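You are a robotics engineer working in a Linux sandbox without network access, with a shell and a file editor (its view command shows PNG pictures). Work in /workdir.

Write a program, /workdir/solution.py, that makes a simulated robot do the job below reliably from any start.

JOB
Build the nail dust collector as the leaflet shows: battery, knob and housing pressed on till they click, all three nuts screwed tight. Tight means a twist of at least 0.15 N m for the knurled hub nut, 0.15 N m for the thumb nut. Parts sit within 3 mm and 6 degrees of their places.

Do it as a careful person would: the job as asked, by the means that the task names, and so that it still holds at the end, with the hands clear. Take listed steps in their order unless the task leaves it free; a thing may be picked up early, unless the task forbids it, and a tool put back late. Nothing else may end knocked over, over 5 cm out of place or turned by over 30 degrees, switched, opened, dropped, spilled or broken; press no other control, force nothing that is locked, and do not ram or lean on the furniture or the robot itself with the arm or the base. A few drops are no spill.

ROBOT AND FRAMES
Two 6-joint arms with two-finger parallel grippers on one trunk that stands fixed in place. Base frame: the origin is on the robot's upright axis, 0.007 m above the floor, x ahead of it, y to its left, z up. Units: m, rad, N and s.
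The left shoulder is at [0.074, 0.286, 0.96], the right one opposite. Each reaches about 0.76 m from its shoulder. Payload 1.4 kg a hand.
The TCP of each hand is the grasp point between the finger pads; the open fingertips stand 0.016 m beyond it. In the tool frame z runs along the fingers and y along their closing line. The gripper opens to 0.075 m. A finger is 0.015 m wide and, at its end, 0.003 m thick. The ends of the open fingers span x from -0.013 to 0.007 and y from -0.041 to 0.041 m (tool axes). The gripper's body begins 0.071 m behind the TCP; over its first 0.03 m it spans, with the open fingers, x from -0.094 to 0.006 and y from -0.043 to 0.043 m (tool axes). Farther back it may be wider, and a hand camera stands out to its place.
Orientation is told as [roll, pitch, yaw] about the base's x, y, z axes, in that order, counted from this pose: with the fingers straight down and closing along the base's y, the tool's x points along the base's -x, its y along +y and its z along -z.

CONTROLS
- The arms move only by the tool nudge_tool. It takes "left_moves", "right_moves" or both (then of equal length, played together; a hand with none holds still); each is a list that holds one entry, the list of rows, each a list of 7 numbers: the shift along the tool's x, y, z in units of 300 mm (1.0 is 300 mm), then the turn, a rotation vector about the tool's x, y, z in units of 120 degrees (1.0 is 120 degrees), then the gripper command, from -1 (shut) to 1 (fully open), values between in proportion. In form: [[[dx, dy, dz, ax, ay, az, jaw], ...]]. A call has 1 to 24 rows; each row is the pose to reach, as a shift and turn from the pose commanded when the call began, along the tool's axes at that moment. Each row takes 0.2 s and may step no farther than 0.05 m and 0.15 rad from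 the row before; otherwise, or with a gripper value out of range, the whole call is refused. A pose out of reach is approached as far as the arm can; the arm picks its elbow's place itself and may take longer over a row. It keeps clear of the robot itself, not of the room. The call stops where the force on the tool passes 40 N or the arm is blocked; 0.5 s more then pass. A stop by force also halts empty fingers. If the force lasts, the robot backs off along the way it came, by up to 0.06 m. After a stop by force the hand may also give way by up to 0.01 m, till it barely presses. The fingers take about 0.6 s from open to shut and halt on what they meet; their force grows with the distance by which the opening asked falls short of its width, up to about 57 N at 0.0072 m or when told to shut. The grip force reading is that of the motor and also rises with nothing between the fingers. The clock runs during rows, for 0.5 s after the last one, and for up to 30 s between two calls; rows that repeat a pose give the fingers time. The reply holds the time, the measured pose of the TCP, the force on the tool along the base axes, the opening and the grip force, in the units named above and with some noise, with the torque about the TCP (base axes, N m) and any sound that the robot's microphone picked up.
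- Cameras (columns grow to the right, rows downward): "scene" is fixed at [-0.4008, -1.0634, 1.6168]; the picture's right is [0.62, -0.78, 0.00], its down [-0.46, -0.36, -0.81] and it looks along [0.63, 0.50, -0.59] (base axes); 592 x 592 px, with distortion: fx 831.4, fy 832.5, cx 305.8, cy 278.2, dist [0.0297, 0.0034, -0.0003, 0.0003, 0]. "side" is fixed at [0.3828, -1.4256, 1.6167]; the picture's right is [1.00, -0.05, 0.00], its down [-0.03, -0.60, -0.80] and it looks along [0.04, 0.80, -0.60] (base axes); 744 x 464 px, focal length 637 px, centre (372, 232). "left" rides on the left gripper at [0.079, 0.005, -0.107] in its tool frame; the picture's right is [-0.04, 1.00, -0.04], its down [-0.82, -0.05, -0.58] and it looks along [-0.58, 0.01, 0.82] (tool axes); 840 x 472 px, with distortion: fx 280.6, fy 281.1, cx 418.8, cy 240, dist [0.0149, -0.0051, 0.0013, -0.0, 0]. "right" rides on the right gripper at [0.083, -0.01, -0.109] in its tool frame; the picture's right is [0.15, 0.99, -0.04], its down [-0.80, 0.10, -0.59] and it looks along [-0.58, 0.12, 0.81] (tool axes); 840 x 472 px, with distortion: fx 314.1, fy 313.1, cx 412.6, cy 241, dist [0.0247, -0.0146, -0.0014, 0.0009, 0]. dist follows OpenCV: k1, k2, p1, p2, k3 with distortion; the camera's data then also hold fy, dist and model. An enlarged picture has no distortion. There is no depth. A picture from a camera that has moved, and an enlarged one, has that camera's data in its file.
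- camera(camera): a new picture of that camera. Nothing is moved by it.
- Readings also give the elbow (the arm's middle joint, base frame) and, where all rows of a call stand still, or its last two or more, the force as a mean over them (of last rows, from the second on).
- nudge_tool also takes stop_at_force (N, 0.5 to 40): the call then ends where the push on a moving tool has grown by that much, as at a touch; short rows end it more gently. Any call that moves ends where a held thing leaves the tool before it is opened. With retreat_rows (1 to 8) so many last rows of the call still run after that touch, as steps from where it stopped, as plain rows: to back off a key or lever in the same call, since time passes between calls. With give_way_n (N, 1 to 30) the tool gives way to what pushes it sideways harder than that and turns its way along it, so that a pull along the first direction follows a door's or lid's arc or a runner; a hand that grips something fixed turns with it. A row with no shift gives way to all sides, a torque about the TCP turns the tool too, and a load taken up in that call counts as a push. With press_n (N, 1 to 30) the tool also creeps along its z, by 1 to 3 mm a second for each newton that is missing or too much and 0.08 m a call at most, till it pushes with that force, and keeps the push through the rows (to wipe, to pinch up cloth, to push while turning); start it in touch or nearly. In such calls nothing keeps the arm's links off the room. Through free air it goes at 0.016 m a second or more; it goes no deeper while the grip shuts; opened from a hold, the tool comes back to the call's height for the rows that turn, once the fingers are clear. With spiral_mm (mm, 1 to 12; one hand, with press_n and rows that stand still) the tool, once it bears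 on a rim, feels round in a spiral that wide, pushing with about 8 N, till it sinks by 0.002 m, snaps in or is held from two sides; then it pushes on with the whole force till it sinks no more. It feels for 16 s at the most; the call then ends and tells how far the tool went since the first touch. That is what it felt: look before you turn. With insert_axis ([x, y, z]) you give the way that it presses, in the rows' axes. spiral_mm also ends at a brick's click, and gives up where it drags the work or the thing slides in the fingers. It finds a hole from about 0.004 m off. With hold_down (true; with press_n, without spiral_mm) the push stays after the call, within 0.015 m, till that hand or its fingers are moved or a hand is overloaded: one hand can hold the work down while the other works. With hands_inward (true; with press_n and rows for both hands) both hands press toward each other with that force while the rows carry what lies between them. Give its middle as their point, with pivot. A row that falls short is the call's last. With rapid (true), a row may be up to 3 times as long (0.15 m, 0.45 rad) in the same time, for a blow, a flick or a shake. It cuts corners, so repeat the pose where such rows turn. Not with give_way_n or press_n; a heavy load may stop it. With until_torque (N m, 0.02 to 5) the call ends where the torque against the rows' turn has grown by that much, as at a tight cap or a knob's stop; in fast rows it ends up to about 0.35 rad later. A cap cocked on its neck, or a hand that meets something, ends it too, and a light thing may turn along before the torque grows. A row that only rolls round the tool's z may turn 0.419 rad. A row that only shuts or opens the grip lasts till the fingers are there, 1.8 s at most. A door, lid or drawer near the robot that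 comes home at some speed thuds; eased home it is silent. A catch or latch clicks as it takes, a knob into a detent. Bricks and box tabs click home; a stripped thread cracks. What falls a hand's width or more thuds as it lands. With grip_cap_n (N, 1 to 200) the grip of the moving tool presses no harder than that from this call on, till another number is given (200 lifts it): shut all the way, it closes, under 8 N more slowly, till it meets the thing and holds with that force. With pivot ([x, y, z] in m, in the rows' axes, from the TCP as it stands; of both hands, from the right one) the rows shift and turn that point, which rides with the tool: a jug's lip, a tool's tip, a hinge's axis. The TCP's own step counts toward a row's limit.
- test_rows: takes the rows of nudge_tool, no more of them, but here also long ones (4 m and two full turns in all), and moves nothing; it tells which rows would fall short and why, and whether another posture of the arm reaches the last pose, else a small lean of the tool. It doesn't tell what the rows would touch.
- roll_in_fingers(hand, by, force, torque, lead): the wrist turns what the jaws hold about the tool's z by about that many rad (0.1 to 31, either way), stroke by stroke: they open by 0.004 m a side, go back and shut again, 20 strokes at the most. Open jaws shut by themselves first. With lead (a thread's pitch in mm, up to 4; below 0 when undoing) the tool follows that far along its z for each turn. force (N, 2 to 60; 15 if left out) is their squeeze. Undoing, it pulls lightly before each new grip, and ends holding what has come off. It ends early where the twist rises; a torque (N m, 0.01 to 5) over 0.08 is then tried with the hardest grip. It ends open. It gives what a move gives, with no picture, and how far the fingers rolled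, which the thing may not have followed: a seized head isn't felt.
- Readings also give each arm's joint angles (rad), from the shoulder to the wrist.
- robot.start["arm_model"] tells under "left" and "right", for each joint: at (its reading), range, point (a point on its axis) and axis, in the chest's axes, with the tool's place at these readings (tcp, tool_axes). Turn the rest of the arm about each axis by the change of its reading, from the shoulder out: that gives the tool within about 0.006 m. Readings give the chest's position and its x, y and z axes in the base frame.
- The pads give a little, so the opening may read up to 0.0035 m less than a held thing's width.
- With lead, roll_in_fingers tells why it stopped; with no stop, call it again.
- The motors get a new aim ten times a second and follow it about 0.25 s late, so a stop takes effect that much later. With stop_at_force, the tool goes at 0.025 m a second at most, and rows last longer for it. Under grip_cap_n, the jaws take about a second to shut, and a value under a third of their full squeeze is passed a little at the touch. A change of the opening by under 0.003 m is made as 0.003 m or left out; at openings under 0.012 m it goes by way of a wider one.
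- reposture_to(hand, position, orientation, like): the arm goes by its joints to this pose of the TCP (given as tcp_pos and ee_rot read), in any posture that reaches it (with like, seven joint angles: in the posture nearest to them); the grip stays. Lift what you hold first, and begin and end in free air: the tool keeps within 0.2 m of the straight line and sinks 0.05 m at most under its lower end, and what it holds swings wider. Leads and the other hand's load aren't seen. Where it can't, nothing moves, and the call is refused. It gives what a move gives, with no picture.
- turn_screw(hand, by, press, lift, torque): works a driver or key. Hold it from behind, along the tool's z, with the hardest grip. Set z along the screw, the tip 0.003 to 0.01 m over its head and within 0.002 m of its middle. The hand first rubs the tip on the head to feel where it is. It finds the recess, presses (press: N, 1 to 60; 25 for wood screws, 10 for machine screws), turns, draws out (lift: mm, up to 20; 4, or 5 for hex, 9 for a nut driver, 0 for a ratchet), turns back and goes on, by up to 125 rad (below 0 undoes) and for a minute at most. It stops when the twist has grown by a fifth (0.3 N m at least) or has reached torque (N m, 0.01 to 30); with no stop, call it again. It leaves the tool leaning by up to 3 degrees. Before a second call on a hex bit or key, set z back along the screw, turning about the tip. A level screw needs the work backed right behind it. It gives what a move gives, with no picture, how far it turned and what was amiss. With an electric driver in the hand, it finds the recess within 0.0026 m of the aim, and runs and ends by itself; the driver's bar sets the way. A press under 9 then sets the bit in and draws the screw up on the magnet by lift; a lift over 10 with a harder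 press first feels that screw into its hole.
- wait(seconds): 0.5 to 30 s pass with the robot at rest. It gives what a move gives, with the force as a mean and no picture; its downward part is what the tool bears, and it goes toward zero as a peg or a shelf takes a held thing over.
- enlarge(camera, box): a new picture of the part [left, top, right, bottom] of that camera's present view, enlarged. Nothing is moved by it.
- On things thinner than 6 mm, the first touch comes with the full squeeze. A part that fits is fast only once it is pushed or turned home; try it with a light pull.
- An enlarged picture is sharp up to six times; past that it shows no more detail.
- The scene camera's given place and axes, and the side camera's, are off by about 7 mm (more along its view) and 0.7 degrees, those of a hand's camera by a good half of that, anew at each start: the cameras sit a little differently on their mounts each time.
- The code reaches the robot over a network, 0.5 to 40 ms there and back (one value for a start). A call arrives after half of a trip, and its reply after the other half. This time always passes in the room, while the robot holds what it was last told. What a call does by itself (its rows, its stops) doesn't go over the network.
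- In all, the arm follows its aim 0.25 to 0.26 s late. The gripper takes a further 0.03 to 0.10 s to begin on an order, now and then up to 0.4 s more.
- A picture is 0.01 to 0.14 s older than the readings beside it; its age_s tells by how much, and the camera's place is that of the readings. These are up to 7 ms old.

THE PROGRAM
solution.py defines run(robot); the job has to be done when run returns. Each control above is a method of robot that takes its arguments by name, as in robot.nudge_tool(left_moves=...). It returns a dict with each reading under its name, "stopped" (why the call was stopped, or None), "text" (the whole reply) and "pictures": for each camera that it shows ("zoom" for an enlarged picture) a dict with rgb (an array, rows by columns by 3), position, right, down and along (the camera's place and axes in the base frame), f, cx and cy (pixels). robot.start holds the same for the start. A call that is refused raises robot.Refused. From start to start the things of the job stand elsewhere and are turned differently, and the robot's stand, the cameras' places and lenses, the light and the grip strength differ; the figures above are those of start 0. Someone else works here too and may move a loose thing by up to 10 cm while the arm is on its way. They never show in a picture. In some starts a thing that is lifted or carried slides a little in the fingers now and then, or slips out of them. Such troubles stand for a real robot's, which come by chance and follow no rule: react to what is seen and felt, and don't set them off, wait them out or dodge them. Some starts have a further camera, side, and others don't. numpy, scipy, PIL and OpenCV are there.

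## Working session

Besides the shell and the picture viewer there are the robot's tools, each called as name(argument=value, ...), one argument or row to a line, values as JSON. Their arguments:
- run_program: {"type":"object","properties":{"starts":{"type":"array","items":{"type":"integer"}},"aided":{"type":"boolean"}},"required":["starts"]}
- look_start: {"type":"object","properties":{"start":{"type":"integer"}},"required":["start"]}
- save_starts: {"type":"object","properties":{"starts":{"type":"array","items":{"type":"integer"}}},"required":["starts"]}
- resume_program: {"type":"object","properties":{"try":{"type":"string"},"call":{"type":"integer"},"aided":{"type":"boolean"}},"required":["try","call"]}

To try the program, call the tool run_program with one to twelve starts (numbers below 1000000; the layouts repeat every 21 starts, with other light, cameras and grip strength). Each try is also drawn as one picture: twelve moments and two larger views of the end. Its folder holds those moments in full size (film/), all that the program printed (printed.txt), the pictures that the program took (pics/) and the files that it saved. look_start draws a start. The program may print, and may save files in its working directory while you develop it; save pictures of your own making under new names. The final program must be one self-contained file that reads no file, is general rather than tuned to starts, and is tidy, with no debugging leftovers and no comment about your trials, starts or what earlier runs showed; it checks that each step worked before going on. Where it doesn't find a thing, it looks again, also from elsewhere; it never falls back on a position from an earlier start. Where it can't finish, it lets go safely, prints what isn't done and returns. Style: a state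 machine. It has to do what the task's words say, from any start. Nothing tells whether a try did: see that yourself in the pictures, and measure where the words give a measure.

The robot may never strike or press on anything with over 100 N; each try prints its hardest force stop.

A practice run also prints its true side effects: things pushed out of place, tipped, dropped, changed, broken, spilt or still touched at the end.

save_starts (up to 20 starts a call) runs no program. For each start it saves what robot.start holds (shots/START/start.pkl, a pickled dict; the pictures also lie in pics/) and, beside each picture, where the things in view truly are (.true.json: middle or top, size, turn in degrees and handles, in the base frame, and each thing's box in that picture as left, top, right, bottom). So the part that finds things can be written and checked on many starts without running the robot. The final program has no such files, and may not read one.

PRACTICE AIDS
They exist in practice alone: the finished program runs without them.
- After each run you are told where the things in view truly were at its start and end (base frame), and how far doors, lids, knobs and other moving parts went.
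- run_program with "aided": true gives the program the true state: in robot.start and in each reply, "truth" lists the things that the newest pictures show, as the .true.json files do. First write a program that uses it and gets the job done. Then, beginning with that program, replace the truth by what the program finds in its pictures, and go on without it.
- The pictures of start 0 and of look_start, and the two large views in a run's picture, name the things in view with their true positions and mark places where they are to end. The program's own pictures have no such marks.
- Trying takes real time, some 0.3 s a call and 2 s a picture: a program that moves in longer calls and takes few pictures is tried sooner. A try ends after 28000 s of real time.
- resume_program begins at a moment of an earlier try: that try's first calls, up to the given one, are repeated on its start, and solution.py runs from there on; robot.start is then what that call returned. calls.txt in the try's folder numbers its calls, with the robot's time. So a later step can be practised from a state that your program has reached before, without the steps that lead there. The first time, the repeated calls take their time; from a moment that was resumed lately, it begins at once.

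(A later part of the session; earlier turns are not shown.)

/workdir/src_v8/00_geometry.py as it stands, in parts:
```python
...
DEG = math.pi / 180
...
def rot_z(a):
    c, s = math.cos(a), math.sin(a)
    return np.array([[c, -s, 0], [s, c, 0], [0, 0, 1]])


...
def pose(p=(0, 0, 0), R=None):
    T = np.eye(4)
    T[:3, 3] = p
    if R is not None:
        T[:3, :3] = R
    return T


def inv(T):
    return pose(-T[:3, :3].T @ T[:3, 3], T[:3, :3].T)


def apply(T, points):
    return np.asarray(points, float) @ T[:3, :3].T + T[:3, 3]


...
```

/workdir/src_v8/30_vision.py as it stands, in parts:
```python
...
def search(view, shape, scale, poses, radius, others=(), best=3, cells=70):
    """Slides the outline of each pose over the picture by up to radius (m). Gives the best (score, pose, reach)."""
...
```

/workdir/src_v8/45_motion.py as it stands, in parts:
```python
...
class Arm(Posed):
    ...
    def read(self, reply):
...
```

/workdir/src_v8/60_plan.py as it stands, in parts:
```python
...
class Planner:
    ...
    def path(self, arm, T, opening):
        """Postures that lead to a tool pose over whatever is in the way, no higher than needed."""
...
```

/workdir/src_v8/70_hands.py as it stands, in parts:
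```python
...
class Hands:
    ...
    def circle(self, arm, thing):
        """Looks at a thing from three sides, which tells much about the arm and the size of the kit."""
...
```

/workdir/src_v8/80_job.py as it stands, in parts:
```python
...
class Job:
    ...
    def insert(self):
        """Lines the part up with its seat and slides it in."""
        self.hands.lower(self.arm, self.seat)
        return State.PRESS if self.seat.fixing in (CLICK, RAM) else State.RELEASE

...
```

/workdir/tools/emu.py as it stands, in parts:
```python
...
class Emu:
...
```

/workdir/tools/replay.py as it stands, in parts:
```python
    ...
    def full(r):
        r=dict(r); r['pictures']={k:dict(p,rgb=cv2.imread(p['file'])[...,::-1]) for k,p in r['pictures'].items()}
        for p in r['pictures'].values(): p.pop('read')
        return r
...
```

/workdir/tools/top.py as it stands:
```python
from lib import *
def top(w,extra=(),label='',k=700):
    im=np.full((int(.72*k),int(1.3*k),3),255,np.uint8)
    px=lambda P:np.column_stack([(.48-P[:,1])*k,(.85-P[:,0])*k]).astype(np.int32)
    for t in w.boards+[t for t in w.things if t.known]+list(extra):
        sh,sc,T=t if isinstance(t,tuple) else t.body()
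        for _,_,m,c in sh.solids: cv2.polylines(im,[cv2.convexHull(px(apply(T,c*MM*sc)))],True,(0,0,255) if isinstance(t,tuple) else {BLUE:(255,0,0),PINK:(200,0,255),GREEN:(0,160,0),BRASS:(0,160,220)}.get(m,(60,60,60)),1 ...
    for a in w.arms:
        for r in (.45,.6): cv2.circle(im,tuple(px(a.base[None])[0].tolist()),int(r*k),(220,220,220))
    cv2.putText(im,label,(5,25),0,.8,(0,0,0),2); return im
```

```bash
cd /workdir && ./lg 044_376 78 120 | cut -c1-140 | head -70
```

```text
78 p53  mv r 3 F [-3.0 -0.8 15.8] w 19.3 58.8 z 0.7797 
78 p53  CALL nudge_tool | None {'heard': 'snap'} 
79 p54  sight r chassis ok 0.74 sh 0.58 su 1 [0. 0.1 0.2 -0.2 -0. -0.3] err [-2.3 -1.4 -3.1] tilt 0/0 
79 p54  held knob ok 0.85/0.90 err [-2.3 -1. -4.4] tilt 1/0 
79 p54  fit [0.8 0.3 -1.3 2.4 3. 0.] lag [-0.1 -1. -7.5] F [-3. -0.8 15.8] 
80 p54  mv r 3 F [1.1 -1.1 4.1] w 19.3 59.1 z 0.7815 
80 p54  STATE release knob 
81 p54  mv r 2 F [-1.3 -0.7 -2.3] w 19.3 59.1 z 0.7818 
82 p54  mv r 3 F [-0.1 -0.6 0.1] w 29.3 0.0 z 0.7819 
83 p54  mv r 4 F [-1.8 -0.7 -0.7] w 29.3 0.1 z 0.8046 
84 p54  mv r 1 F [0.5 0.1 -1.1] w 29.3 0.0 z 0.8048 
85 p55  sight r chassis ok 0.76 sh 0.64 su 1 [-1.7 1.4 -1. -2.8 -4.7 -1.4] err [-2.4 -1.3 -3.2] tilt 0/0 
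85 p55  sight r knob ok 0.79 sh 0.86 su 1 [0.3 -0. 0.2 -1.6 6.2 1.3] err [-3.4 -1.3 -3.3] tilt 1/0 
85 p55  fit [-0.2 -0.1 -0.2 -0.3 6.2 0.] lag [0.4 -0.7 0.9] F [0.5 0.1 -1.1] 
85 p55  STATE check knob 
85 p55  STATE choose battery scale 0.940 cpu 27 real 177 
85 p55  STATE approach battery battery right cost 8.6 [415. -435.] r 0.35 tilt 35 w 43 
86 p55  mv r 18 F [0.5 -1.3 0.4] w 59.3 0.1 z 0.8481 
87 p55  mv r 1 F [-0.7 -0.4 0.8] w 59.3 0.1 z 0.848 
88 p56  exam right battery NO 0.04 sh 0.98 [381.9 -431.1 756.6] 
89 p57  sight r battery NO 0.01 sh 0.98 su 0 [0. 0. 0. 0. 0. 0.] err [-63.1 -50.1 1.6] tilt 90/90 
90 p58  exam right battery ok 0.64 sh 0.98 [381.9 -431.1 756.6] err [-12.4 4.2 1.2] tilt 92/90 
91 p58  mv r 6 F [-1.2 2.0 0.6] w 47.3 0.1 z 0.8109 
92 p59  sight r battery ok 0.68 sh 0.85 su 10 [-3.6 1.3 1.5 -4.5 -30.8 1.3] err [-10.8 2.5 -0.1] tilt 91/90 
92 p59  STATE grasp battery 
93 p59  mv r 7 F [0.3 -1.6 10.0] w 48.0 3.5 z 0.7767 
94 p60  sight r battery ok 0.60 sh 0.79 su 11 [1.7 5.4 -1.5 -23. 11.4 -31.9] err [-19.2 2.8 -8.1] tilt 91/89 
95 p60  mv r 4 F [0.8 -4.0 19.0] w 48.6 7.5 z 0.7743 
96 p61  sight r battery ok 0.56 sh 0.98 su 3 [1.1 0.2 0.8 -2.6 3.6 11.5] err [-19.2 2. -8.2] tilt 91/89 
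97 p61  mv r 4 F [1.4 -5.7 27.4] w 48.7 8.3 z 0.772 
98 p62  sight r battery ok 0.55 sh 0.85 su 5 [0.6 -0.9 1.9 4.7 -2.8 10.] err [-19.2 1.2 -8.2] tilt 91/89 
99 p62  mv r 4 F [-0.3 -7.2 33.7] w 48.8 8.6 z 0.7673 
99 p62  SETBACK grasp the hand did not get to the battery 
99 p62  STATE recover battery 
100 p62  mv r 0 F [0.1 -6.2 33.3] w 48.8 8.7 z 0.7673 
101 p62  mv r 11 F [0.2 -2.7 5.9] w 47.9 3.3 z 0.7781 
102 p62  mv r 3 F [-0.9 0.8 0.3] w 56.9 0.1 z 0.7691 
103 p62  mv r 9 F [0.0 -0.1 -0.9] w 56.9 0.0 z 0.8374 
103 p62  STATE choose battery scale 0.938 cpu 31 real 220 
103 p62  STATE approach battery battery right cost 9.2 [430. -408.5] r 0.38 tilt 42 w 32 
104 p62  mv r 18 F [0.4 0.2 -1.2] w 47.9 0.1 z 0.8438 
105 p62  mv r 8 F [-1.0 0.1 0.5] w 47.9 0.1 z 0.8536 
106 p63  exam right battery ok 0.71 sh 0.98 [435.8 -378.8 754.8] err [-6.5 -0.7 -1.2] tilt 92/90 
107 p63  mv r 4 F [0.7 -0.8 0.0] w 58.9 0.0 z 0.8064 
108 p64  sight r battery ok 0.61 sh 0.96 su 2 [-0.5 -1.2 0.1 1. 13.5 4.2] err [-5.2 -0.5 -0.6] tilt 91/90 
108 p64  STATE grasp battery 
109 p64  mv r 7 F [-0.6 0.8 0.7] w 58.9 0.1 z 0.7664 
110 p65  sight r battery ok 0.53 sh 0.92 su 10 [1.8 -0.9 0.1 4.4 20.8 4.3] err [-4.8 -1.1 -1.] tilt 91/90 
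111 p65  mv r 3 F [0.2 -0.4 1.4] w 58.9 0.1 z 0.7622 
112 p65  mv r 1 F [-0.8 0.8 1.5] w 42.7 59.1 z 0.762 
113 p65  mv r 3 F [0.4 -1.1 -1.5] w 42.7 59.1 z 0.7892 
114 p66  sight r battery ok 0.63 sh 0.88 su 2 [1.6 0.1 -0.1 -8.3 25. -5.1] err [-5.4 -2. -0.4] tilt 90/90 
114 p66  STATE carry battery battery right cost 6.1 [430. -393.5] r 0.39 tilt 42 w 43 
115 p66  mv r 18 F [-2.1 1.1 -0.4] w 42.7 58.8 z 0.8065 
116 p66  mv r 8 F [-1.5 -0.2 -1.0] w 42.7 59.4 z 0.7844 
116 p66  STATE set_down battery 
117 p67  held battery ok 0.77/0.63 err [-6. -2. 3.2] tilt 10/11 
118 p67  mv r 4 F [0.5 0.0 1.0] w 42.7 58.7 z 0.7692 
119 p67  mv r 1 F [-2.2 2.0 3.4] w 42.7 58.7 z 0.7684 
120 p67  mv r 1 F [-3.5 -0.1 4.0] w 42.7 58.7 z 0.7679 
```

```bash
cd /workdir && cat > /tmp/hs.py <<'E'
import re,glob,collections
rows=[]
for f in sorted(glob.glob('runs/0[34]*_start*/my.txt')):
    L=open(f).read().splitlines()
    cur=None; ev=[]; slid=0
    for l in L:
        m=re.search(r'STATE (approach|carry) \S+( nut)? housing (\w+) cost.* r (\S+) tilt (\d+) w (\d+)',l)
        if m and m[1]=='approach': cur=dict(arm=m[3],r=m[4],tilt=m[5],w=m[6],ws=[],n=l[1:6]); ev.append(cur)
        elif re.search(r'STATE (release|recover|choose)',l): cur=None if 'choose' not in l or not cur or True else cur
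        m=re.search(r' w (\S+) (\S+) z',l)
        if m and cur is not None and float(m[2])>20: cur['ws'].append(float(m[1]))
        if 'SETBACK' in l and 'housing' not in l and ('slid' in l or 'slipped' in l or 'left the tool' in l or 'turned between' in l): slid+=1
        m=re.search(r'held (\S+( nut)?) ok (\S+)/(\S+)',l)
        if m and m[1]!='housing' and float(m[3])<0.5*float(m[4]): slid+=1
    for e in ev:
        if e['ws'] and e['w']=='8':
            rows.append((f[5:-7],e['n'],e['arm'],e['r'],e['tilt'],e['ws'][0],min(e['ws']),slid))
print(len(rows), 'grips; with other slides', sum(r[-1]>0 for r in rows))
for r in rows:
    if r[6]<5.5: print(r)
E
python /tmp/hs.py
```

```text
101 grips; with other slides 71
('038_start315', '812 p', 'left', '0.59', '28', 7.0, 2.7, 6)
('042_start356', '671 p', 'left', '0.68', '44', 7.6, 3.0, 4)
('044_start368', '567 p', 'left', '0.50', '21', 7.4, 3.4, 1)
('044_start370', '597 p', 'left', '0.58', '21', 7.7, 3.5, 2)
('044_start370', '632 p', 'left', '0.57', '28', 7.7, 3.2, 2)
('044_start370', '686 p', 'left', '0.57', '7', 7.7, 3.5, 2)
```

```bash
cd /workdir && cat > /tmp/gf.py <<'E'
import re,glob,collections
rows=[]
for f in sorted(glob.glob('runs/0[34]*_start*/my.txt')):
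    cur=None
    for l in open(f):
        m=re.search(r'STATE approach .*? (knob|battery|damper|motor|impeller|hub nut|housing|filter|grille|thumb nut|chassis) (left|right) cost',l)
        if m: name=m[1]
        if 'STATE grasp' in l: cur=dict(f=f[5:-7],n=l[1:6],F=[],name=name,res='ok',closed=False); rows.append(cur); continue
        if cur is None: continue
        if 'SETBACK' in l: cur['res']=l.split('SETBACK')[1].strip()[:50]
        if 'STATE' in l: cur=None; continue
        m=re.search(r'mv \w (\d+) F \[(.*?)\].* w (\S+) (\S+) z',l)
        if m:
            if m[1] in('1','10'): cur['closed']=True
            if not cur['closed']: cur['F'].append(float(m[2].split(',')[2]))
print(len(rows))
for r in rows:
    if r['F'] and max(r['F'])>9: print(r['f'],r['n'],r['name'],r['F'],r['res'])
E
python /tmp/gf.py
```

```text
1474
044_start376 92 p5 battery [10.0, 19.0, 27.4, 33.7] grasp the hand did not get to the battery
```

```bash
cd /workdir && cat tools/dry.py && cat dr && grep -v " OK\| ok" /tmp/dry1.txt | cut -c1-260 | head -30
```

```text
"""dry run of the state machine with a perfect kinematic robot and no vision"""
import sys,os,time; sys.path.insert(0,'/workdir/tools')
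os.makedirs('/tmp/dry',exist_ok=True); os.chdir('/tmp/dry')
import emu,lib; from emu import *
exec(open('/workdir/exp/dev.py').read(),lib.__dict__)
class Fake:
    class Refused(Exception): pass
    def __init__(s,e): s.start=e.start; s.t=0; s.width={'left':.075,'right':.075}; s.hits=[]; s.turn=0
    def reply(s,**k):
        r=dict(s.start); r.update(pictures={},time=s.t,stopped=None,truth=None)
        for h,T in s.T.items():
            R=T[:3,:3]@rot_y(-math.pi); r[h+'_tcp_pos']=T[:3,3].round(5).tolist(); r[h+'_ee_rot']=[math.atan2(R[2,1],R[2,2]),-math.asin(R[2,0]),math.atan2(R[1,0],R[0,0])]
            r[h+'_gripper_width']=s.width[h]; r[h+'_contact_force']=[0,0,0]; r[h+'_grip_force']=5; r[h+'_ft_torque']=[0,0,.28]
        r.update(k); return r
    def wait(s,seconds): return s.reply()
    def nudge_tool(s,**kw):
        h='left' if 'left_moves' in kw else 'right'; rows=kw[h+'_moves'][0]; J=lib.JOB; w=J.world; arm=getattr(w,h); assert len(rows)<=24; prev=np.eye(4); k={}; lim=3 if kw.get('rapid') else 1
        for r in rows:
            S=pose(np.array(r[:3])*.3,rot_exp(np.array(r[3:6])*120*DEG)); d=gap(S,prev); prev=S; assert norm(d[:3])<.05*lim and norm(d[3:])<.15*lim
            c=J.planner.clearance((hand_shape(round(max(s.width[h],(r[6]+1)/2*.075)/MM)),1.,s.cmd[h]@S),w.bodies([arm.load,J.move.thing]),.01)
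            if c<0 and not (arm.load and arm.force[2]>1): s.hits.append((lib.REC.n,round(float(c)*1e3,1)))
        s.t+=.2*len(rows)+.5; s.T[h]=s.cmd[h]=s.cmd[h]@S; o=(r[6]+1)/2*.075
        if not arm.load or o>s.width[h]: s.width[h]=o or (.022 if J.seat.thing else J.move.width)
        if arm.load:
            X=s.T[h]@arm.load.local; seat=J.move.seat
            if seat: pen=seat.pose(.006*(seat.fixing==THREAD))[2,3]-X[2,3] if norm((seat.pose()-X)[:2,3])<.01 else 0
            else: pen=w.ground(X[None,:3,3],w.things)[0]-arm.load.corners(X)[:,2].min()
            if pen>0: s.T[h]=raised(s.T[h],pen); k[h+'_contact_force']=[0,0,round(pen*1700,1)]
            if pen>.008: k['heard']='snap'
        if 'until_torque' in kw:
            n=J.seat.thing; n.local[2,3]-=min(.004,J.seat.misfit(n)[1])
            if J.seat.misfit(n)[1]<.001: s.T[h]=s.cmd[h]=s.cmd[h]@inv(S); k['stopped']='torque'
        return s.reply(**k)
World.look=lambda s,c,thing:True
Hands.watch=lambda s,a,t,l=():None
World.find_fingers=lambda s,a:True
World.rest=lambda s,t:None
Frame.pin=lambda s,l,sg:None
def inspect(s,arm,t,afresh):
    w=s.world
    if lean(t.T)<30*DEG and t.parent is w.table and getattr(t,'moved',0):
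        T=t.T; t.local=inv(w.table.T)@pose([*T[:2,3],w.ground(T[None,:3,3],w.things)[0]],rot_exp(unit(np.cross(T[:3,2],UP))*lean(T))@T[:3,:3])
Hands.inspect=inspect
_lg=Hands.let_go
def lg(s,arm,b): arm.load.moved=1; _lg(s,arm,b)
Hands.let_go=lg
def scan(s,cams=None):
    w=s.world
    if w.chassis.known: return
    ch=[t for t in e.truth if 'chassis' in t['name']][0]; w.table.local[2,3]=ch['foot_top_z'][0]; w.belief.scale=ch['size'][0]/.2
    if st>20:
        w.belief.scale=rng.uniform(.92,1.03); off=rng.normal(0,.005,3); w.table.local[2,3]+=off[2]
        for t in e.truth: t['centre']=t['centre']+off
    if st>=1000:
        c0=np.array(ch['centre'])
        for _ in range(3000):
            a=rng.uniform(-112,-72)-ch['yaw']; G=pose((rng.uniform(.45,.62),rng.uniform(-.33,.05),c0[2]),rot_z(a*DEG))@pose(-c0)
            ps=[(apply(G,np.array(t['centre'])),TRUE[t['name']]) for t in e.truth if t['name'] in TRUE]
            if all(min(distance_from(x,p) for x in w.arms)<(.735 if k.small else .69) and p[0]>.2 for p,k in ps) and distance_from(w.right,apply(G,c0))<.6: break
        else: a=0; G=np.eye(4)
        for t in e.truth: t['centre']=apply(G,np.array(t['centre'])); t['yaw']=t.get('yaw',0)+a+(rng.uniform(0,360) if TRUE.get(t['name']) in (MOTOR,BATTERY,FILTER) else 0)
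        turn=pose(ch['centre'],rot_z(a*DEG))@pose(-ch['centre'])
    else: turn=np.eye(4)
    for t in e.truth:
        k=TRUE.get(t['name'])
        if 'board' in t['name']:
            B=Board(w.belief,t['size'][0]); B.put(w.table,pose([*t['centre'][:2],w.table.T[2,3]],rot_z(t['yaw']*DEG)),spread(1,1)); w.boards.append(B)
        free=[x for x in w.all(k) if not x.known]
        if not free: continue
        R=rot_z(t['yaw']*DEG)
        if t['tilt']>20: R=rot_z(rng.uniform(0,7))@rot_y(t['tilt']*DEG)@rot_z(rng.integers(4)*math.pi/2)
        free[0].put(w.table,pose(np.array(t['centre'])-R@k.shape.middle*w.belief.scale,R),spread(1,1)); free[0].known=True
    L=w.all(LEAFLET)[0]
    if not L.known:
        import pickle; W=pickle.load(open(f'/tmp/world{105+st%21}.pkl','rb'))[0]; X=[t for t in W.things if t.name=='leaflet'][0]
        if X.known and st%21 not in (6,12): L.put(w.table,turn@shifted(X.T,w.chassis.middle-W.all(W.things[4].kind)[0].middle),spread(1,1)); L.known=True
    if len(w.boards)<2:
        import pickle; W=pickle.load(open(f'/tmp/world{105+st%21}.pkl','rb'))[0]; d=w.chassis.middle-W.all(W.things[4].kind)[0].middle
        for b in W.boards:
            if all(norm((turn@shifted(b.T,d)-x.T)[:2,3])>.1 for x in w.boards):
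                B=Board(w.belief,2*b.half); B.put(w.table,turn@pose([*(b.T[:3,3]+d)[:2],w.table.T[2,3]],rot_z(heading(b.T[:3,0]))),spread(1,1)); w.boards.append(B)
def scan2(s,cams=None):
    w=s.world; new=not w.chassis.known; scan(s,cams)
    if new and st>20:
        t=[w.chassis,*w.loose()][rng.integers(15)]; H=cv2.convexHull(np.vstack([apply(b.T,b.shape.corners) for b in w.boards])[:,:2].astype(np.float32))
        for _ in range(50):
            T=shifted(t.T,rot_z(rng.uniform(0,7))[:,0]*rng.uniform(.03,.1)); m=apply(T,t.shape.middle); g=w.ground(t.corners(T),w.things); T=raised(T,g.max()-t.corners(T)[:,2].min())
            if np.ptp(g)<.002 and cv2.pointPolygonTest(H,m[:2].tolist(),True)>0 and min(distance_from(a,m) for a in w.arms)<.62 and all(separation(t.body(T),b,.02)>.015 for b in w.bodies([t,*w.boards])): t.local=inv(w.table.T)@T; break
Scout.scan=scan2; Scout.map_table=lambda s,v:None
from top import top
_rec=Job.recover
def rec(s):
    if sum(s.setbacks.values())==1: cv2.imwrite(f'/tmp/dry/fail{st}.png',top(s.world,[(hand_shape(30),1,s.move.hand)] if s.move.arm else [],str(st)))
    return _rec(s)
Job.recover=rec
_sv=Job.survey
def sv(s):
    r=_sv(s); b=s.planner.berth(); cv2.imwrite(f'/tmp/dry/start{st}.png',top(s.world,[] if b is None else [s.world.chassis.body(b)],str(st))); return r
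Job.survey=sv
Job.MOST_SETBACKS=2
for st in map(int,sys.argv[1:]):
    os.makedirs(f'/tmp/dry/{st}',exist_ok=True); os.chdir(f'/tmp/dry/{st}'); rng=np.random.default_rng(st); t0=time.time()
    e=Emu(105+st%21); F=Fake(e); lib.JOB=J=Job(lib.Recorder(F)); F.T={a.side:a.reading for a in J.world.arms}; F.cmd=dict(F.T); J.run()
    L=[l.split('carry')[1].strip() for l in open('my.txt') if 'STATE carry' in l]; ch=[t for t in e.truth if 'chassis' in t['name']][0]
    print(st,'moves',len(L),'sim %.0f cpu %.0f'%(F.t,time.time()-t0),'r %.3f->%.3f'%(distance_from(J.world.right,np.array(ch['centre'])),distance_from(J.world.right,J.world.chassis.middle)),'hits',len(F.hits),min(F.hits,key=lambda h:h[1],default=''),
          ' '.join(l.split(' cost')[0].split()[-2][:4]+l.split(' cost')[0].split()[-1][0].upper() for l in L if 'seat' not in l),flush=True)
cd /workdir; cat src/*.py > tools/lib.py; export OMP_NUM_THREADS=1; a=${1:-0}; b=${2:-20}; (python tools/dry.py $(seq $a 2 $b) > /tmp/a.txt 2>&1 &  python tools/dry.py $(seq $((a+1)) 2 $b) >/tmp/b.txt 2>&1; wait); cat /tmp/a.txt /tmp/b.txt | grep -v "is built" | uniq -c | cut -c6-170
UNCOVER: no damper is in sight and in reach
UNCOVER: no damper is in sight and in reach
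Not done: damper put in place; motor put in place; impeller put in place; hub nut screwed tight; housing put in place; grille used crosswise to press the housing home; filter put in place; grille put in place; thumb nut screwed tight; thumb nut screwed tight.
1008 moves 8 sim 254 cpu 29 r 0.450->0.450 hits 0  battR dampL dampL
The dust collector is built.
1009 moves 24 sim 749 cpu 23 r 0.527->0.461 hits 57 (459, -1.2) motoR chasR battR battR dampL dampL grilR grilR nutR
The dust collector is built.
1010 moves 17 sim 605 cpu 13 r 0.458->0.458 hits 56 (313, -1.2) battR grilR
The dust collector is built.
1011 moves 24 sim 778 cpu 24 r 0.476->0.476 hits 56 (284, -0.7) battR battR dampR dampR dampL dampL dampL housL grilR
The dust collector is built.
1012 moves 22 sim 728 cpu 17 r 0.538->0.452 hits 57 (274, -0.8) motoR nutR chasR battR dampL dampL grilR
The dust collector is built.
1013 moves 19 sim 663 cpu 14 r 0.463->0.463 hits 52 (405, -0.4) battR dampL grilR grilR
The dust collector is built.
1014 moves 17 sim 604 cpu 11 r 0.519->0.519 hits 56 (196, -0.0) battR grilR
The dust collector is built.
1015 moves 21 sim 692 cpu 23 r 0.428->0.428 hits 57 (225, -0.9) battL dampL dampL housL grilR nutR
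The dust collector is built.
1016 moves 22 sim 719 cpu 30 r 0.574->0.516 hits 59 (262, -0.6) knobR nutL chasR battL dampL grilR nutR
The dust collector is built.
1017 moves 23 sim 767 cpu 25 r 0.504->0.433 hits 54 (465, -0.5) battR nutR chasR dampR dampL dampL impeR grilR
The dust collector is built.
1018 moves 21 sim 680 cpu 38 r 0.511->0.511 hits 20 (382, -2.1) knobR battR dampL housL grilR grilR
The dust collector is built.
1019 moves 23 sim 742 cpu 48 r 0.515->0.451 hits 56 (257, -0.6) chasR battR dampL dampL impeR filtR housL grilR
The dust collector is built.
1020 moves 21 sim 701 cpu 39 r 0.489->0.489 hits 14 (428, -0.0) battR dampR dampL dampL housL grilR
The dust collector is built.
1021 moves 19 sim 658 cpu 20 r 0.527->0.474 hits 57 (230, -0.9) nutR chasR battR grilR
```

```bash
cd /workdir && cat src/55_world.py && sed -n 1,43p src/10_arm.py
```

```text
# ---------------------------------------------------------------- the robot and the table

class World:
    FIT_ERROR, SQUASHED_FIT_ERROR = spread((0.12, 0.12, 0.5), 0.25), spread((0.15, 0.15, 40), 2)

    def __init__(self, robot):
        self.robot, self.belief = robot, Belief()
        self.left, self.right = self.arms = [Arm(robot, self.belief, side) for side in ("left", "right")]
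        self.cameras = [arm.camera for arm in self.arms] + [Camera(self.belief, name, robot.start["pictures"][name])
                                                            for name in ("scene", "side") if name in robot.start["pictures"]]
        self.table = Frame(self.belief, None, pose((0, 0, self.right.base[2] - 0.22)), spread((0, 0, 15), 0))
        self.things = [Thing(self.belief, kind) for kind in KIT for _ in range(kind.count)]
        self.chassis, self.housing, self.boards = self.all(CHASSIS)[0], self.all(HOUSING)[0], []

    def all(self, kind):
        return [thing for thing in self.things if thing.kind is kind]

    def loose(self):
        """The parts that lie about."""
        return [thing for thing in self.things if thing.known and not thing.seat and thing.kind not in (CHASSIS, LEAFLET)]

    def bodies(self, but=()):
        """What is known to stand on the table."""
        things = [thing for thing in self.things if (self.chassis if thing.seat else thing).known]
        return [thing.body() for thing in things + self.boards if thing not in but]

    def lose(self, thing):
        """Gives a thing up for lost. The chassis will be sought with all that is built on it."""
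        thing.known = bool(thing.seat)
        if thing is self.chassis:
            whole = Shape(0)
            for part in [thing] + [part for part in self.things if part.seat]:
                T = part.seen_from(thing)
                whole.add(part.kind.shape, pose(T[:3, 3] / (thing.scale * MM), T[:3, :3]))
            thing.shape = whole.done()
        raise Setback(f"the {thing.name} is not where it was expected")

    def cast(self, eye, points, but=()):
        """Where rays from the eye first meet a known thing on their way to the points."""
        share = np.ones(len(points))
        for shape, scale, T in self.bodies(but):
            share = np.minimum(share, shape.hits(apply(inv(T), eye) / scale, apply(inv(T), points) / scale).min(0))
        return eye + (points - eye) * share[:, None]

    def hides(self, thing, eye):
        return norm(self.cast(eye, thing.middle[None], [thing])[0] - thing.middle) > thing.shape.extent

    def ground(self, points, but=()):
        """The heights of what lies under the points."""
        points = points * (1, 1, 0) + UP * self.table.T[2, 3]
        return self.cast(points.mean(0) + 20 * UP, points, but)[:, 2]

    def rest(self, thing):
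        """Takes it that a thing lies on what is under it."""
        if thing.kind.flip is not None and thing.T[2, 2] < 0:
            thing.local = thing.local @ pose(thing.kind.flip[:3, 3] * thing.scale, thing.kind.flip[:3, :3])
        thing.attach(self.table)
        T, corners = thing.local, thing.corners()
        around = np.vstack([thing.middle, corners + unit((corners - thing.middle) * (1, 1, 0)) * 8 * MM])
        under = self.ground(around, [thing]) if self.boards else self.table.T[2, 3] + np.array([0, Board.THICKNESS])
        uneven, foot = np.ptp(under) / MM, corners[:, 2].min()
        height, doubt = (under.min(), 1) if self.boards and foot < under.min() else (np.median(under), 1 + 0.6 * uneven)
        level = pose(T[:3, 3] + UP * (height - foot), rot_exp(np.cross(T[:3, 2], UP)) @ T[:3, :3])
        sway = 1e3 if lean(T) > 12 * DEG else 0.3 + uneven / 4
        thing.pin(level, spread((1e4, 1e4, doubt), (sway, sway, 1e3)))

    def occluders(self, camera, but=()):
        hands = [(hand_shape(round(arm.width / MM), arm.camera is not camera), 1.0, arm.T) for arm in self.arms]
        back = inv(camera.T)
        return [(shape, scale, back @ T) for shape, scale, T in self.bodies(but) + hands]

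    def share_in_view(self, camera, view, thing):
        others = self.occluders(camera, [thing])
        return Outline(view, thing.shape, thing.scale, thing.seen_from(camera), others).share if view else 0.0

    def snap(self, camera, points, margin):
        """An enlarged picture of the points with a margin (m) round them, or None if they are out of view."""
        points, whole = apply(inv(camera.T), points), camera.whole
        points = points[points[:, 2] > 0.03]
        if not len(points):
            return None
        uv, pad = whole.project(points), whole.f * margin / points[:, 2:]
        low, high = np.maximum((uv - pad).min(0), 0), np.minimum((uv + pad).max(0), whole.size)
        if np.any(high - low < 4):
            return None
        half = whole.size * min(1.0, max(np.max((high - low) / whole.size), 1 / 6)) / 2
        middle = np.clip((low + high) / 2, half, whole.size - half)
        return self.picture(camera, [*(middle - half), *(middle + half)])

    def picture(self, camera, box=None):
        box = np.rint(box or [0, 0, *camera.whole.size]).astype(int).tolist()
        picture = self.robot.enlarge(camera=camera.name, box=box)["pictures"]["zoom"]
        if camera.parent:
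            camera.parent.note(camera_pose(picture) @ inv(camera.given))
        return View(picture)

    def expect(self, camera, frame):
        """A frame's believed pose in a camera's frame, how that hangs on the state, and its covariance."""
        expected, H = frame.seen_from(camera), frame.jacobian_from(camera)
        if frame.scaled:
            H[:3, self.belief.states[0]] -= expected[:3, 3]
        return expected, H, H @ self.belief.P @ H.T + np.diag(spread(0.5, 0.4) ** 2)

    def accept(self, camera, frame, fit):
        _, H, _ = self.expect(camera, frame)
        before, ray, far = self.belief.scale, unit(fit.T[:3, 3]), norm(fit.T[:3, 3])
        axes = twice(rot_exp(np.cross(UP, ray)))
        squashed = any(arm.load is frame and frame.kind is DAMPER for arm in self.arms)
        error = (self.SQUASHED_FIT_ERROR if squashed else self.FIT_ERROR) * np.repeat([max(1.0, far / 0.2), 1.0], 3)
        error[2] = math.hypot(error[2], far * 0.6 / np.ptp(fit.outline.uv, axis=0).max() / max(fit.share, 0.3))
        soften = np.linalg.inv(np.eye(6) + fit.information @ axes @ np.diag(error ** 2) @ axes.T)

        def residual():
            size = self.belief.scale / before if frame.scaled else 1.0
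            return gap(pose(fit.T[:3, 3] * size, fit.T[:3, :3]), frame.seen_from(camera))

        self.belief.update(H, soften @ fit.information, residual, soften @ fit.pull)

    @staticmethod
    def match(view, shape, scale, expected, covariance, others):
        """The best fit of a shape near where it is expected."""
        middle = apply(expected, shape.middle * scale)
        L, across = lever(middle - expected[:3, 3]), np.eye(3) - np.outer(unit(middle), unit(middle))
        radius = 3 * math.sqrt(np.linalg.eigvalsh(across @ (L @ covariance @ L.T)[:3, :3] @ across)[-1])
        fits = [Fit(view, shape, scale, expected, expected, covariance, others,
                    min(30.0, max(8.0, min(radius, 3 * MM) * view.f / middle[2])))]
        if fits[0].score < 0.8 or radius > 4 * MM:
            telling = np.eye(3) - np.outer(expected[:3, 2], expected[:3, 2]) * (shape.extent < 0.02)
            variances, axes = np.linalg.eigh(telling @ covariance[3:, 3:] @ telling)
            step = max(4 * DEG, 2.5 * MM / shape.extent)
            count = min(8, int(2.5 * math.sqrt(variances[-1]) / step + 0.5))
            poses = [pose(middle, rot_exp(axes[:, -1] * k * step)) @ shifted(expected, -middle)
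                     for k in range(-count, count + 1)]
            fits += [Fit(view, shape, scale, start, expected, covariance, others, reach)
                     for _, start, reach in search(view, shape, scale, poses, radius + 3 * MM, others, 2)]
        for fit in fits:
            d = gap(fit.T, expected)
            fit.surprise = d @ np.linalg.solve(covariance, d)
        return max(fits, key=lambda fit: fit.score - 0.002 * fit.surprise / max(fit.share, 0.25))

    def sight(self, camera, view, thing, rival=-math.inf):
        """Learns from a view where a thing is. Tells whether it was seen, or None if too little of it shows.
        The more its pose surprises, the more plainly that has to beat a rival score."""
        expected, _, covariance = self.expect(camera, thing)
        if not view or apply(expected, thing.shape.middle)[2] < 0.03:
            return False
        fit = self.match(view, thing.shape, thing.scale, expected, covariance, self.occluders(camera, [thing]))
        shaded = thing.seat or thing.kind is DAMPER and thing.parent in self.arms
        least = max(rival + 0.08 + 0.015 * fit.surprise, 0.37 if shaded else thing.kind.least_score)
        if fit.score < least or fit.surprise > 60:
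            return False
        if fit.count < 60 and fit.share < (0.05 if fit.score > 0.75 else 0.12):
            return None
        self.accept(camera, thing, fit)
        thing.score = fit.score
        return True

    def sight_load(self, arm, view, slip):
        """Sees that the held thing is there. Its pose is changed only if it plainly has slid between the fingers."""
        thing, camera, certain = arm.load, arm.camera, self.belief.P.copy()
        if not view:
            return False
        T, others = thing.seen_from(camera), self.occluders(camera, [thing])
        still = Fit(view, thing.shape, thing.scale, T, T, np.diag(spread(0.03, 0.03) ** 2), others, 4)
        if still.score > 0.9 * thing.score:
            return True
        slide = 2.0 if thing.kind is DAMPER else 0.6
        thing.loosen(slip * spread((slide, 0.15, slide), (0.4, 7, 0.4)), pose(PINCH))
        thing.loosen(spread((0, 0, 4 * (slip - 1)), 0), inv(arm.T))
        if self.sight(camera, view, thing, still.score):
            return True
        self.belief.P = certain
        return still.score > 0.6 * thing.score

    def look(self, camera, thing):
        return self.sight(camera, self.snap(camera, thing.corners(), 0.02), thing)

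    def find_fingers(self, arm):
        """Learns how a hand's camera sits from where it sees the fingers."""
        shape = hand_shape(round(arm.width / MM, 1), body=False, fine=True)
        view = self.snap(arm.camera, apply(arm.T, shape.corners[shape.corners[:, 2] > -0.02]), 0.02)
        expected, _, covariance = self.expect(arm.camera, arm)
        fit = self.match(view, shape, 1.0, expected, covariance, [])
        if fit.score > 0.5:
            self.accept(arm.camera, arm, fit)
        return fit.score > 0.5


# ---------------------------------------------------------------- arm kinematics

SHOULDER_OUT, UPPER_ARM, FOREARM, ELBOW_CRANK, WRIST_LINK = 0.02, 0.264, 0.25224, 0.24017, 0.074
WRIST_TO_TCP = np.array([0.044, 0.0, 0.1663])
JOINT_LOW = np.array([-2.58, -1.53, 0.40, -1.53, -1.53, -2.05])
JOINT_HIGH = np.array([2.58, 2.05, 3.05, 1.53, 1.53, 2.05])


def forward(base, q):
    """Tool pose, and a point and the axis of every joint."""
    R1 = rot_z(q[0])
    R2 = R1 @ rot_y(q[1])
    R3 = R1 @ rot_y(q[1] + q[2] - ELBOW_CRANK)
    R4 = R1 @ rot_y(q[1] + q[2] + q[3])
    R6 = R4 @ rot_x(q[4]) @ rot_z(q[5])
    p2 = base + R1[:, 0] * SHOULDER_OUT
    p3 = p2 + R2[:, 2] * UPPER_ARM
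    p4 = p3 + R3[:, 2] * FOREARM
    p5 = p4 + R4[:, 2] * WRIST_LINK
    axes = np.array([UP, R1[:, 1], R1[:, 1], R1[:, 1], R4[:, 0], R6[:, 2]])
    return pose(p5 + R6 @ WRIST_TO_TCP, R6), np.array([base, p2, p3, p4, p5, p5]), axes


def inverse(base, T):
    """Joint angles for one tool pose or many. Out of reach the elbow comes out straight, which is past its limit."""
    R = T[..., :3, :3]
    x, y, height = np.moveaxis(T[..., :3, 3] - R @ WRIST_TO_TCP - base, -1, 0)
    swing = np.arctan2(y, x)
    c, s = np.cos(swing)[..., None], np.sin(swing)[..., None]
    ahead, aside = c * R[..., 0, :] + s * R[..., 1, :], c * R[..., 1, :] - s * R[..., 0, :]
    pitch = np.arctan2(ahead[..., 2], R[..., 2, 2]) % (2 * math.pi)
    r, z = np.hypot(x, y) - SHOULDER_OUT - WRIST_LINK * np.sin(pitch), height - WRIST_LINK * np.cos(pitch)
    bend = np.arccos(np.clip((r * r + z * z - UPPER_ARM ** 2 - FOREARM ** 2) / (2 * UPPER_ARM * FOREARM), -1, 1))
    shoulder = np.arctan2(r, z) - np.arctan2(FOREARM * np.sin(bend), UPPER_ARM + FOREARM * np.cos(bend))
    elbow = bend + ELBOW_CRANK
    return np.stack([swing, shoulder, elbow, pitch - shoulder - elbow,
                     -np.arcsin(np.clip(aside[..., 2], -1, 1)), np.arctan2(aside[..., 0], aside[..., 1])], -1)


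def leeway(q):
    return np.minimum(q - JOINT_LOW, JOINT_HIGH - q).min(-1)
```

```bash
cd /workdir && python - <<'E'
import cv2,numpy as np
ims=[cv2.imread(f'/tmp/dry/fail{n}.png') for n in (1046,1048,1056,1111,1114,1008,1027,1071,1060,1123,1097,1059,1124,1103)]
print([None if i is None else i.shape for i in ims])
ims=[cv2.resize(i,None,fx=470/i.shape[1],fy=470/i.shape[1],interpolation=cv2.INTER_AREA) for i in ims if i is not None]
while len(ims)%3: ims.append(ims[0]*0)
cv2.imwrite('/tmp/m.png',np.vstack([np.hstack(ims[i:i+3]) for i in range(0,len(ims),3)]))
E
cat > /tmp/far.py <<'E'
import sys; sys.path.insert(0,'/workdir/tools')
import emu,lib; from emu import *
rows=collections.defaultdict(list)
for st in range(105,126):
    e=Emu(st)
    for t in e.truth:
        p=np.array(t['centre']); r=min(math.hypot(p[0]-.06,p[1]-y) for y in (.3,-.3)); rows[t['name']].append(r)
for k,v in rows.items(): print(k,len(v),np.round(sorted(v)[-5:],3),'min',round(min(v),3))
E
python /tmp/far.py
```

```text
[(504, 910, 3), (504, 910, 3), (504, 910, 3), (504, 910, 3), (504, 910, 3), (504, 910, 3), (504, 910, 3), (504, 910, 3), (504, 910, 3), (504, 910, 3), (504, 910, 3), (504, 910, 3), (504, 910, 3), (504, 910, 3)]
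collector chassis 21 [0.528 0.54  0.552 0.556 0.589] min 0.398
fan damper 84 [0.608 0.611 0.615 0.655 0.738] min 0.209
fan motor 21 [0.48  0.497 0.509 0.528 0.545] min 0.279
impeller 21 [0.628 0.636 0.638 0.664 0.672] min 0.288
pleated filter 21 [0.547 0.574 0.578 0.586 0.613] min 0.35
top grille 21 [0.615 0.617 0.649 0.651 0.677] min 0.448
battery pack 21 [0.377 0.379 0.39  0.424 0.425] min 0.175
speed knob 21 [0.489 0.504 0.506 0.583 0.674] min 0.256
knurled hub nut 21 [0.447 0.454 0.495 0.527 0.61 ] min 0.259
fan housing 21 [0.625 0.634 0.64  0.668 0.687] min 0.449
thumb nut 42 [0.586 0.6   0.615 0.616 0.625] min 0.231
filter board 19 [0.477 0.487 0.497 0.51  0.558] min 0.33
fan board 18 [0.521 0.527 0.528 0.553 0.566] min 0.391
```

View /tmp/m.png

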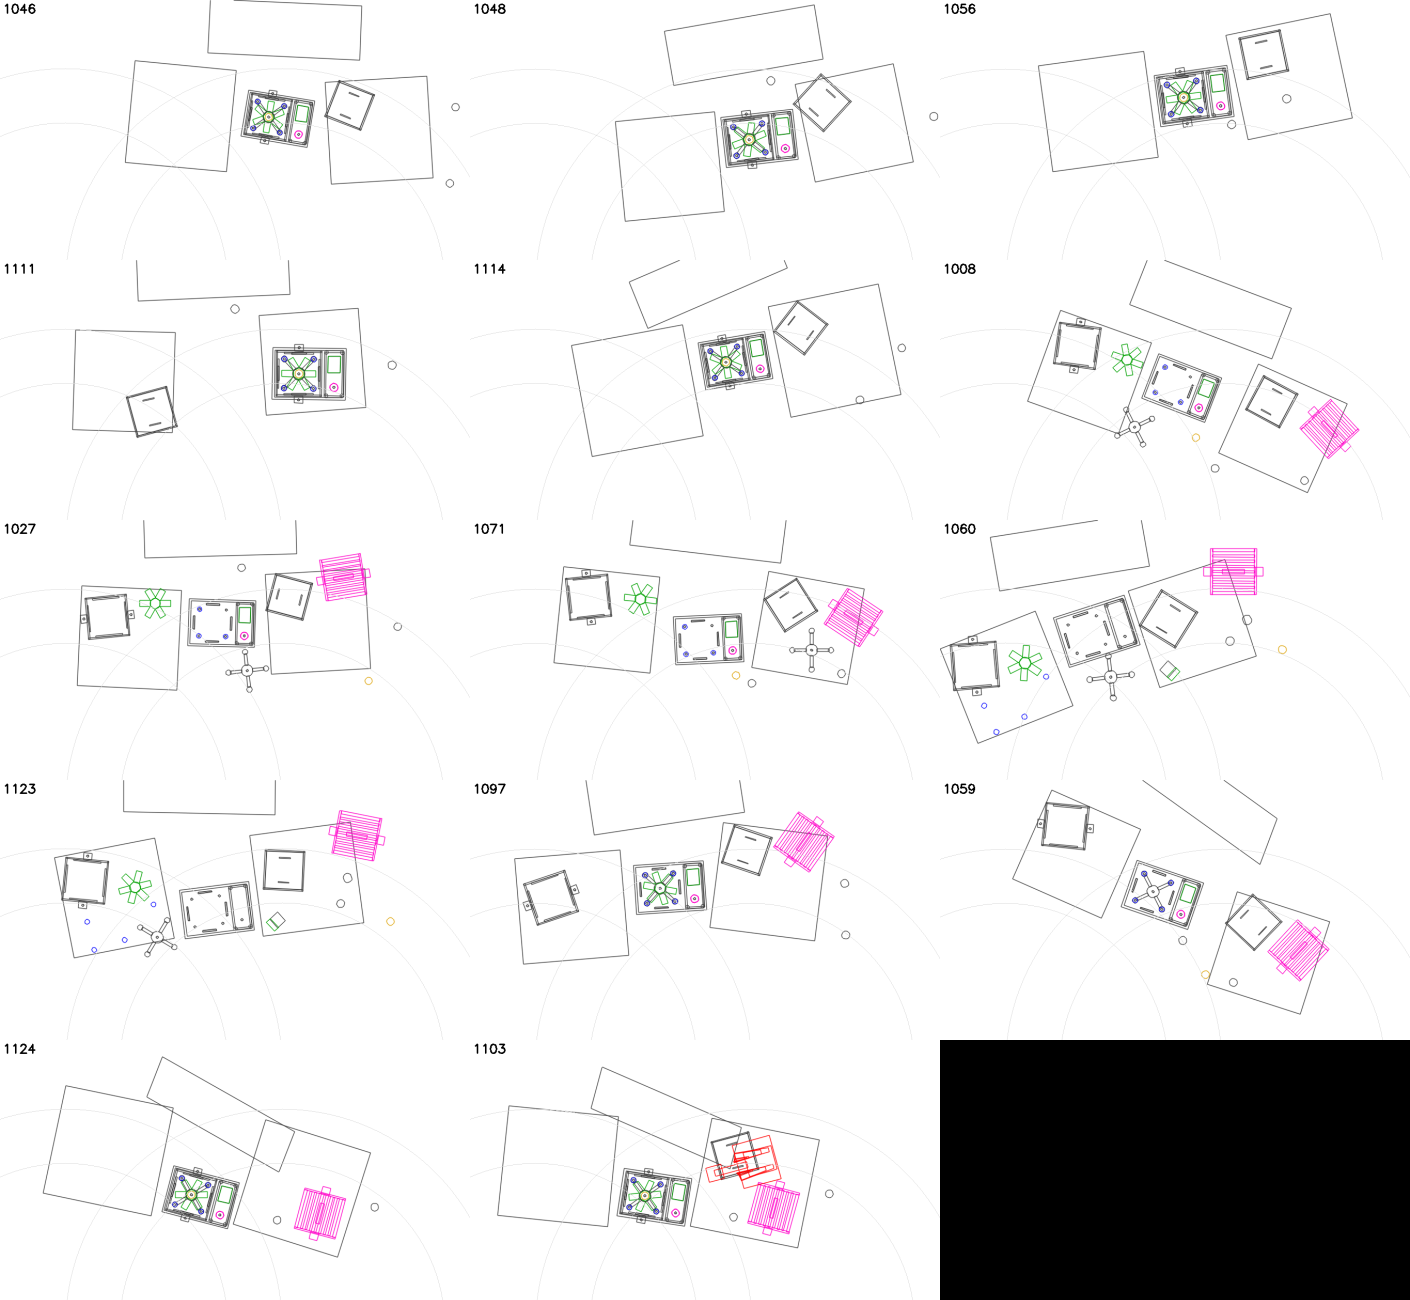

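```bash
cd /workdir && cat > /tmp/lay.py <<'E'
import sys; sys.path.insert(0,'/workdir/tools')
import emu,lib; from emu import *
col={'fan damper':(255,0,0),'fan motor':(0,0,0),'impeller':(0,170,0),'pleated filter':(130,130,130),'top grille':(255,0,255),'battery pack':(0,110,110),'speed knob':(0,0,255),'knurled hub nut':(0,170,255),'fan housing':(200,160,0),'thumb nut':(60,60,120),'filter board':(220,220,220),'fan board':(220,220,220),'collector chassis':(0,255,255)}
im=np.full((1300,1300,3),255,np.uint8)
for st in range(105,126):
    e=Emu(st); ch=[t for t in e.truth if 'chassis' in t['name']][0]
    b=[t for t in e.truth if 'board' in t['name']]
    for k,(G,oy) in enumerate(((inv(pose(ch['centre'],rot_z((ch['yaw']+90)*DEG))),200),(np.eye(4),1400))):
        def px(p): p=apply(G,np.array(p,float)); return int(600-p[1]*800),int(oy-p[0]*800)
        for t in e.truth:
            if t['name'] in col: cv2.putText(im,str(st%21),px(t['centre']),0,.4,col[t['name']],1,cv2.LINE_AA)
        cv2.arrowedLine(im,px((0,0,0)),px((.05,0,0)),(0,0,0))
    print(st%21,np.round(ch['centre'][:2],3),ch['yaw'],[ (t['name'][:5],t['yaw']) for t in e.truth if t['name'] in('top grille','fan housing')], 'max',max((round(min(math.hypot(t['centre'][0]-.06,t['centre'][1]-y) for y in (.3,-.3)),3),t['name']) for t in e.truth if t['name'] in col))
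for y in (.3,-.3):
    for r in (.68,.745): cv2.circle(im,(int(600-y*800),int(1400-48)),int(r*800),(180,180,180))
cv2.imwrite('/tmp/m.png',im)
E
python /tmp/lay.py
```

```text
0 [ 0.565 -0.288] -107.0 [('top g', 137.0), ('fan h', 86.0)] max (0.738, 'fan damper')
1 [ 0.595 -0.165] -85.0 [('top g', 12.0), ('fan h', -80.0)] max (0.649, 'top grille')
2 [ 0.498 -0.21 ] -99.0 [('top g', -144.0), ('fan h', -100.0)] max (0.584, 'impeller')
3 [ 0.487 -0.101] -106.0 [('top g', -65.0), ('fan h', 32.0)] max (0.615, 'fan damper')
4 [ 0.467 -0.175] -81.0 [('top g', -70.0), ('fan h', 25.0)] max (0.586, 'thumb nut')
5 [ 0.502 -0.073] -97.0 [('top g', 44.0), ('fan h', -172.0)] max (0.61, 'knurled hub nut')
6 [ 0.532 -0.125] -98.0 [('top g', 111.0), ('fan h', -161.0)] max (0.634, 'fan housing')
7 [ 0.562 -0.171] -90.0 [('top g', 80.0), ('fan h', -29.0)] max (0.598, 'impeller')
8 [ 0.458 -0.297] -100.0 [('top g', 168.0), ('fan h', 77.0)] max (0.608, 'fan damper')
9 [ 0.535 -0.074] -88.0 [('top g', -112.0), ('fan h', -165.0)] max (0.655, 'fan damper')
10 [ 0.561 -0.099] -79.0 [('top g', -7.0), ('fan h', 88.0)] max (0.674, 'speed knob')
11 [ 0.573 -0.085] -83.0 [('top g', -113.0), ('fan h', 30.0)] max (0.677, 'top grille')
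12 [ 0.507 -0.332] -105.0 [('top g', -53.0), ('fan h', -126.0)] max (0.582, 'fan housing')
13 [ 0.508 -0.253] -107.0 [('top g', 58.0), ('fan h', 77.0)] max (0.598, 'impeller')
14 [ 0.577 -0.194] -98.0 [('top g', 54.0), ('fan h', -90.0)] max (0.664, 'impeller')
15 [0.5   0.011] -85.0 [('top g', -163.0), ('fan h', -77.0)] max (0.526, 'collector chassis')
16 [ 0.495 -0.274] -93.0 [('top g', -12.0), ('fan h', -128.0)] max (0.625, 'fan housing')
17 [ 0.528 -0.163] -99.0 [('top g', 5.0), ('fan h', 102.0)] max (0.636, 'impeller')
18 [ 0.609 -0.088] -97.0 [('top g', -46.0), ('fan h', 102.0)] max (0.638, 'impeller')
19 [ 0.507 -0.207] -93.0 [('top g', -172.0), ('fan h', -176.0)] max (0.617, 'top grille')
20 [ 0.535 -0.209] -85.0 [('top g', 21.0), ('fan h', -95.0)] max (0.687, 'fan housing')
```

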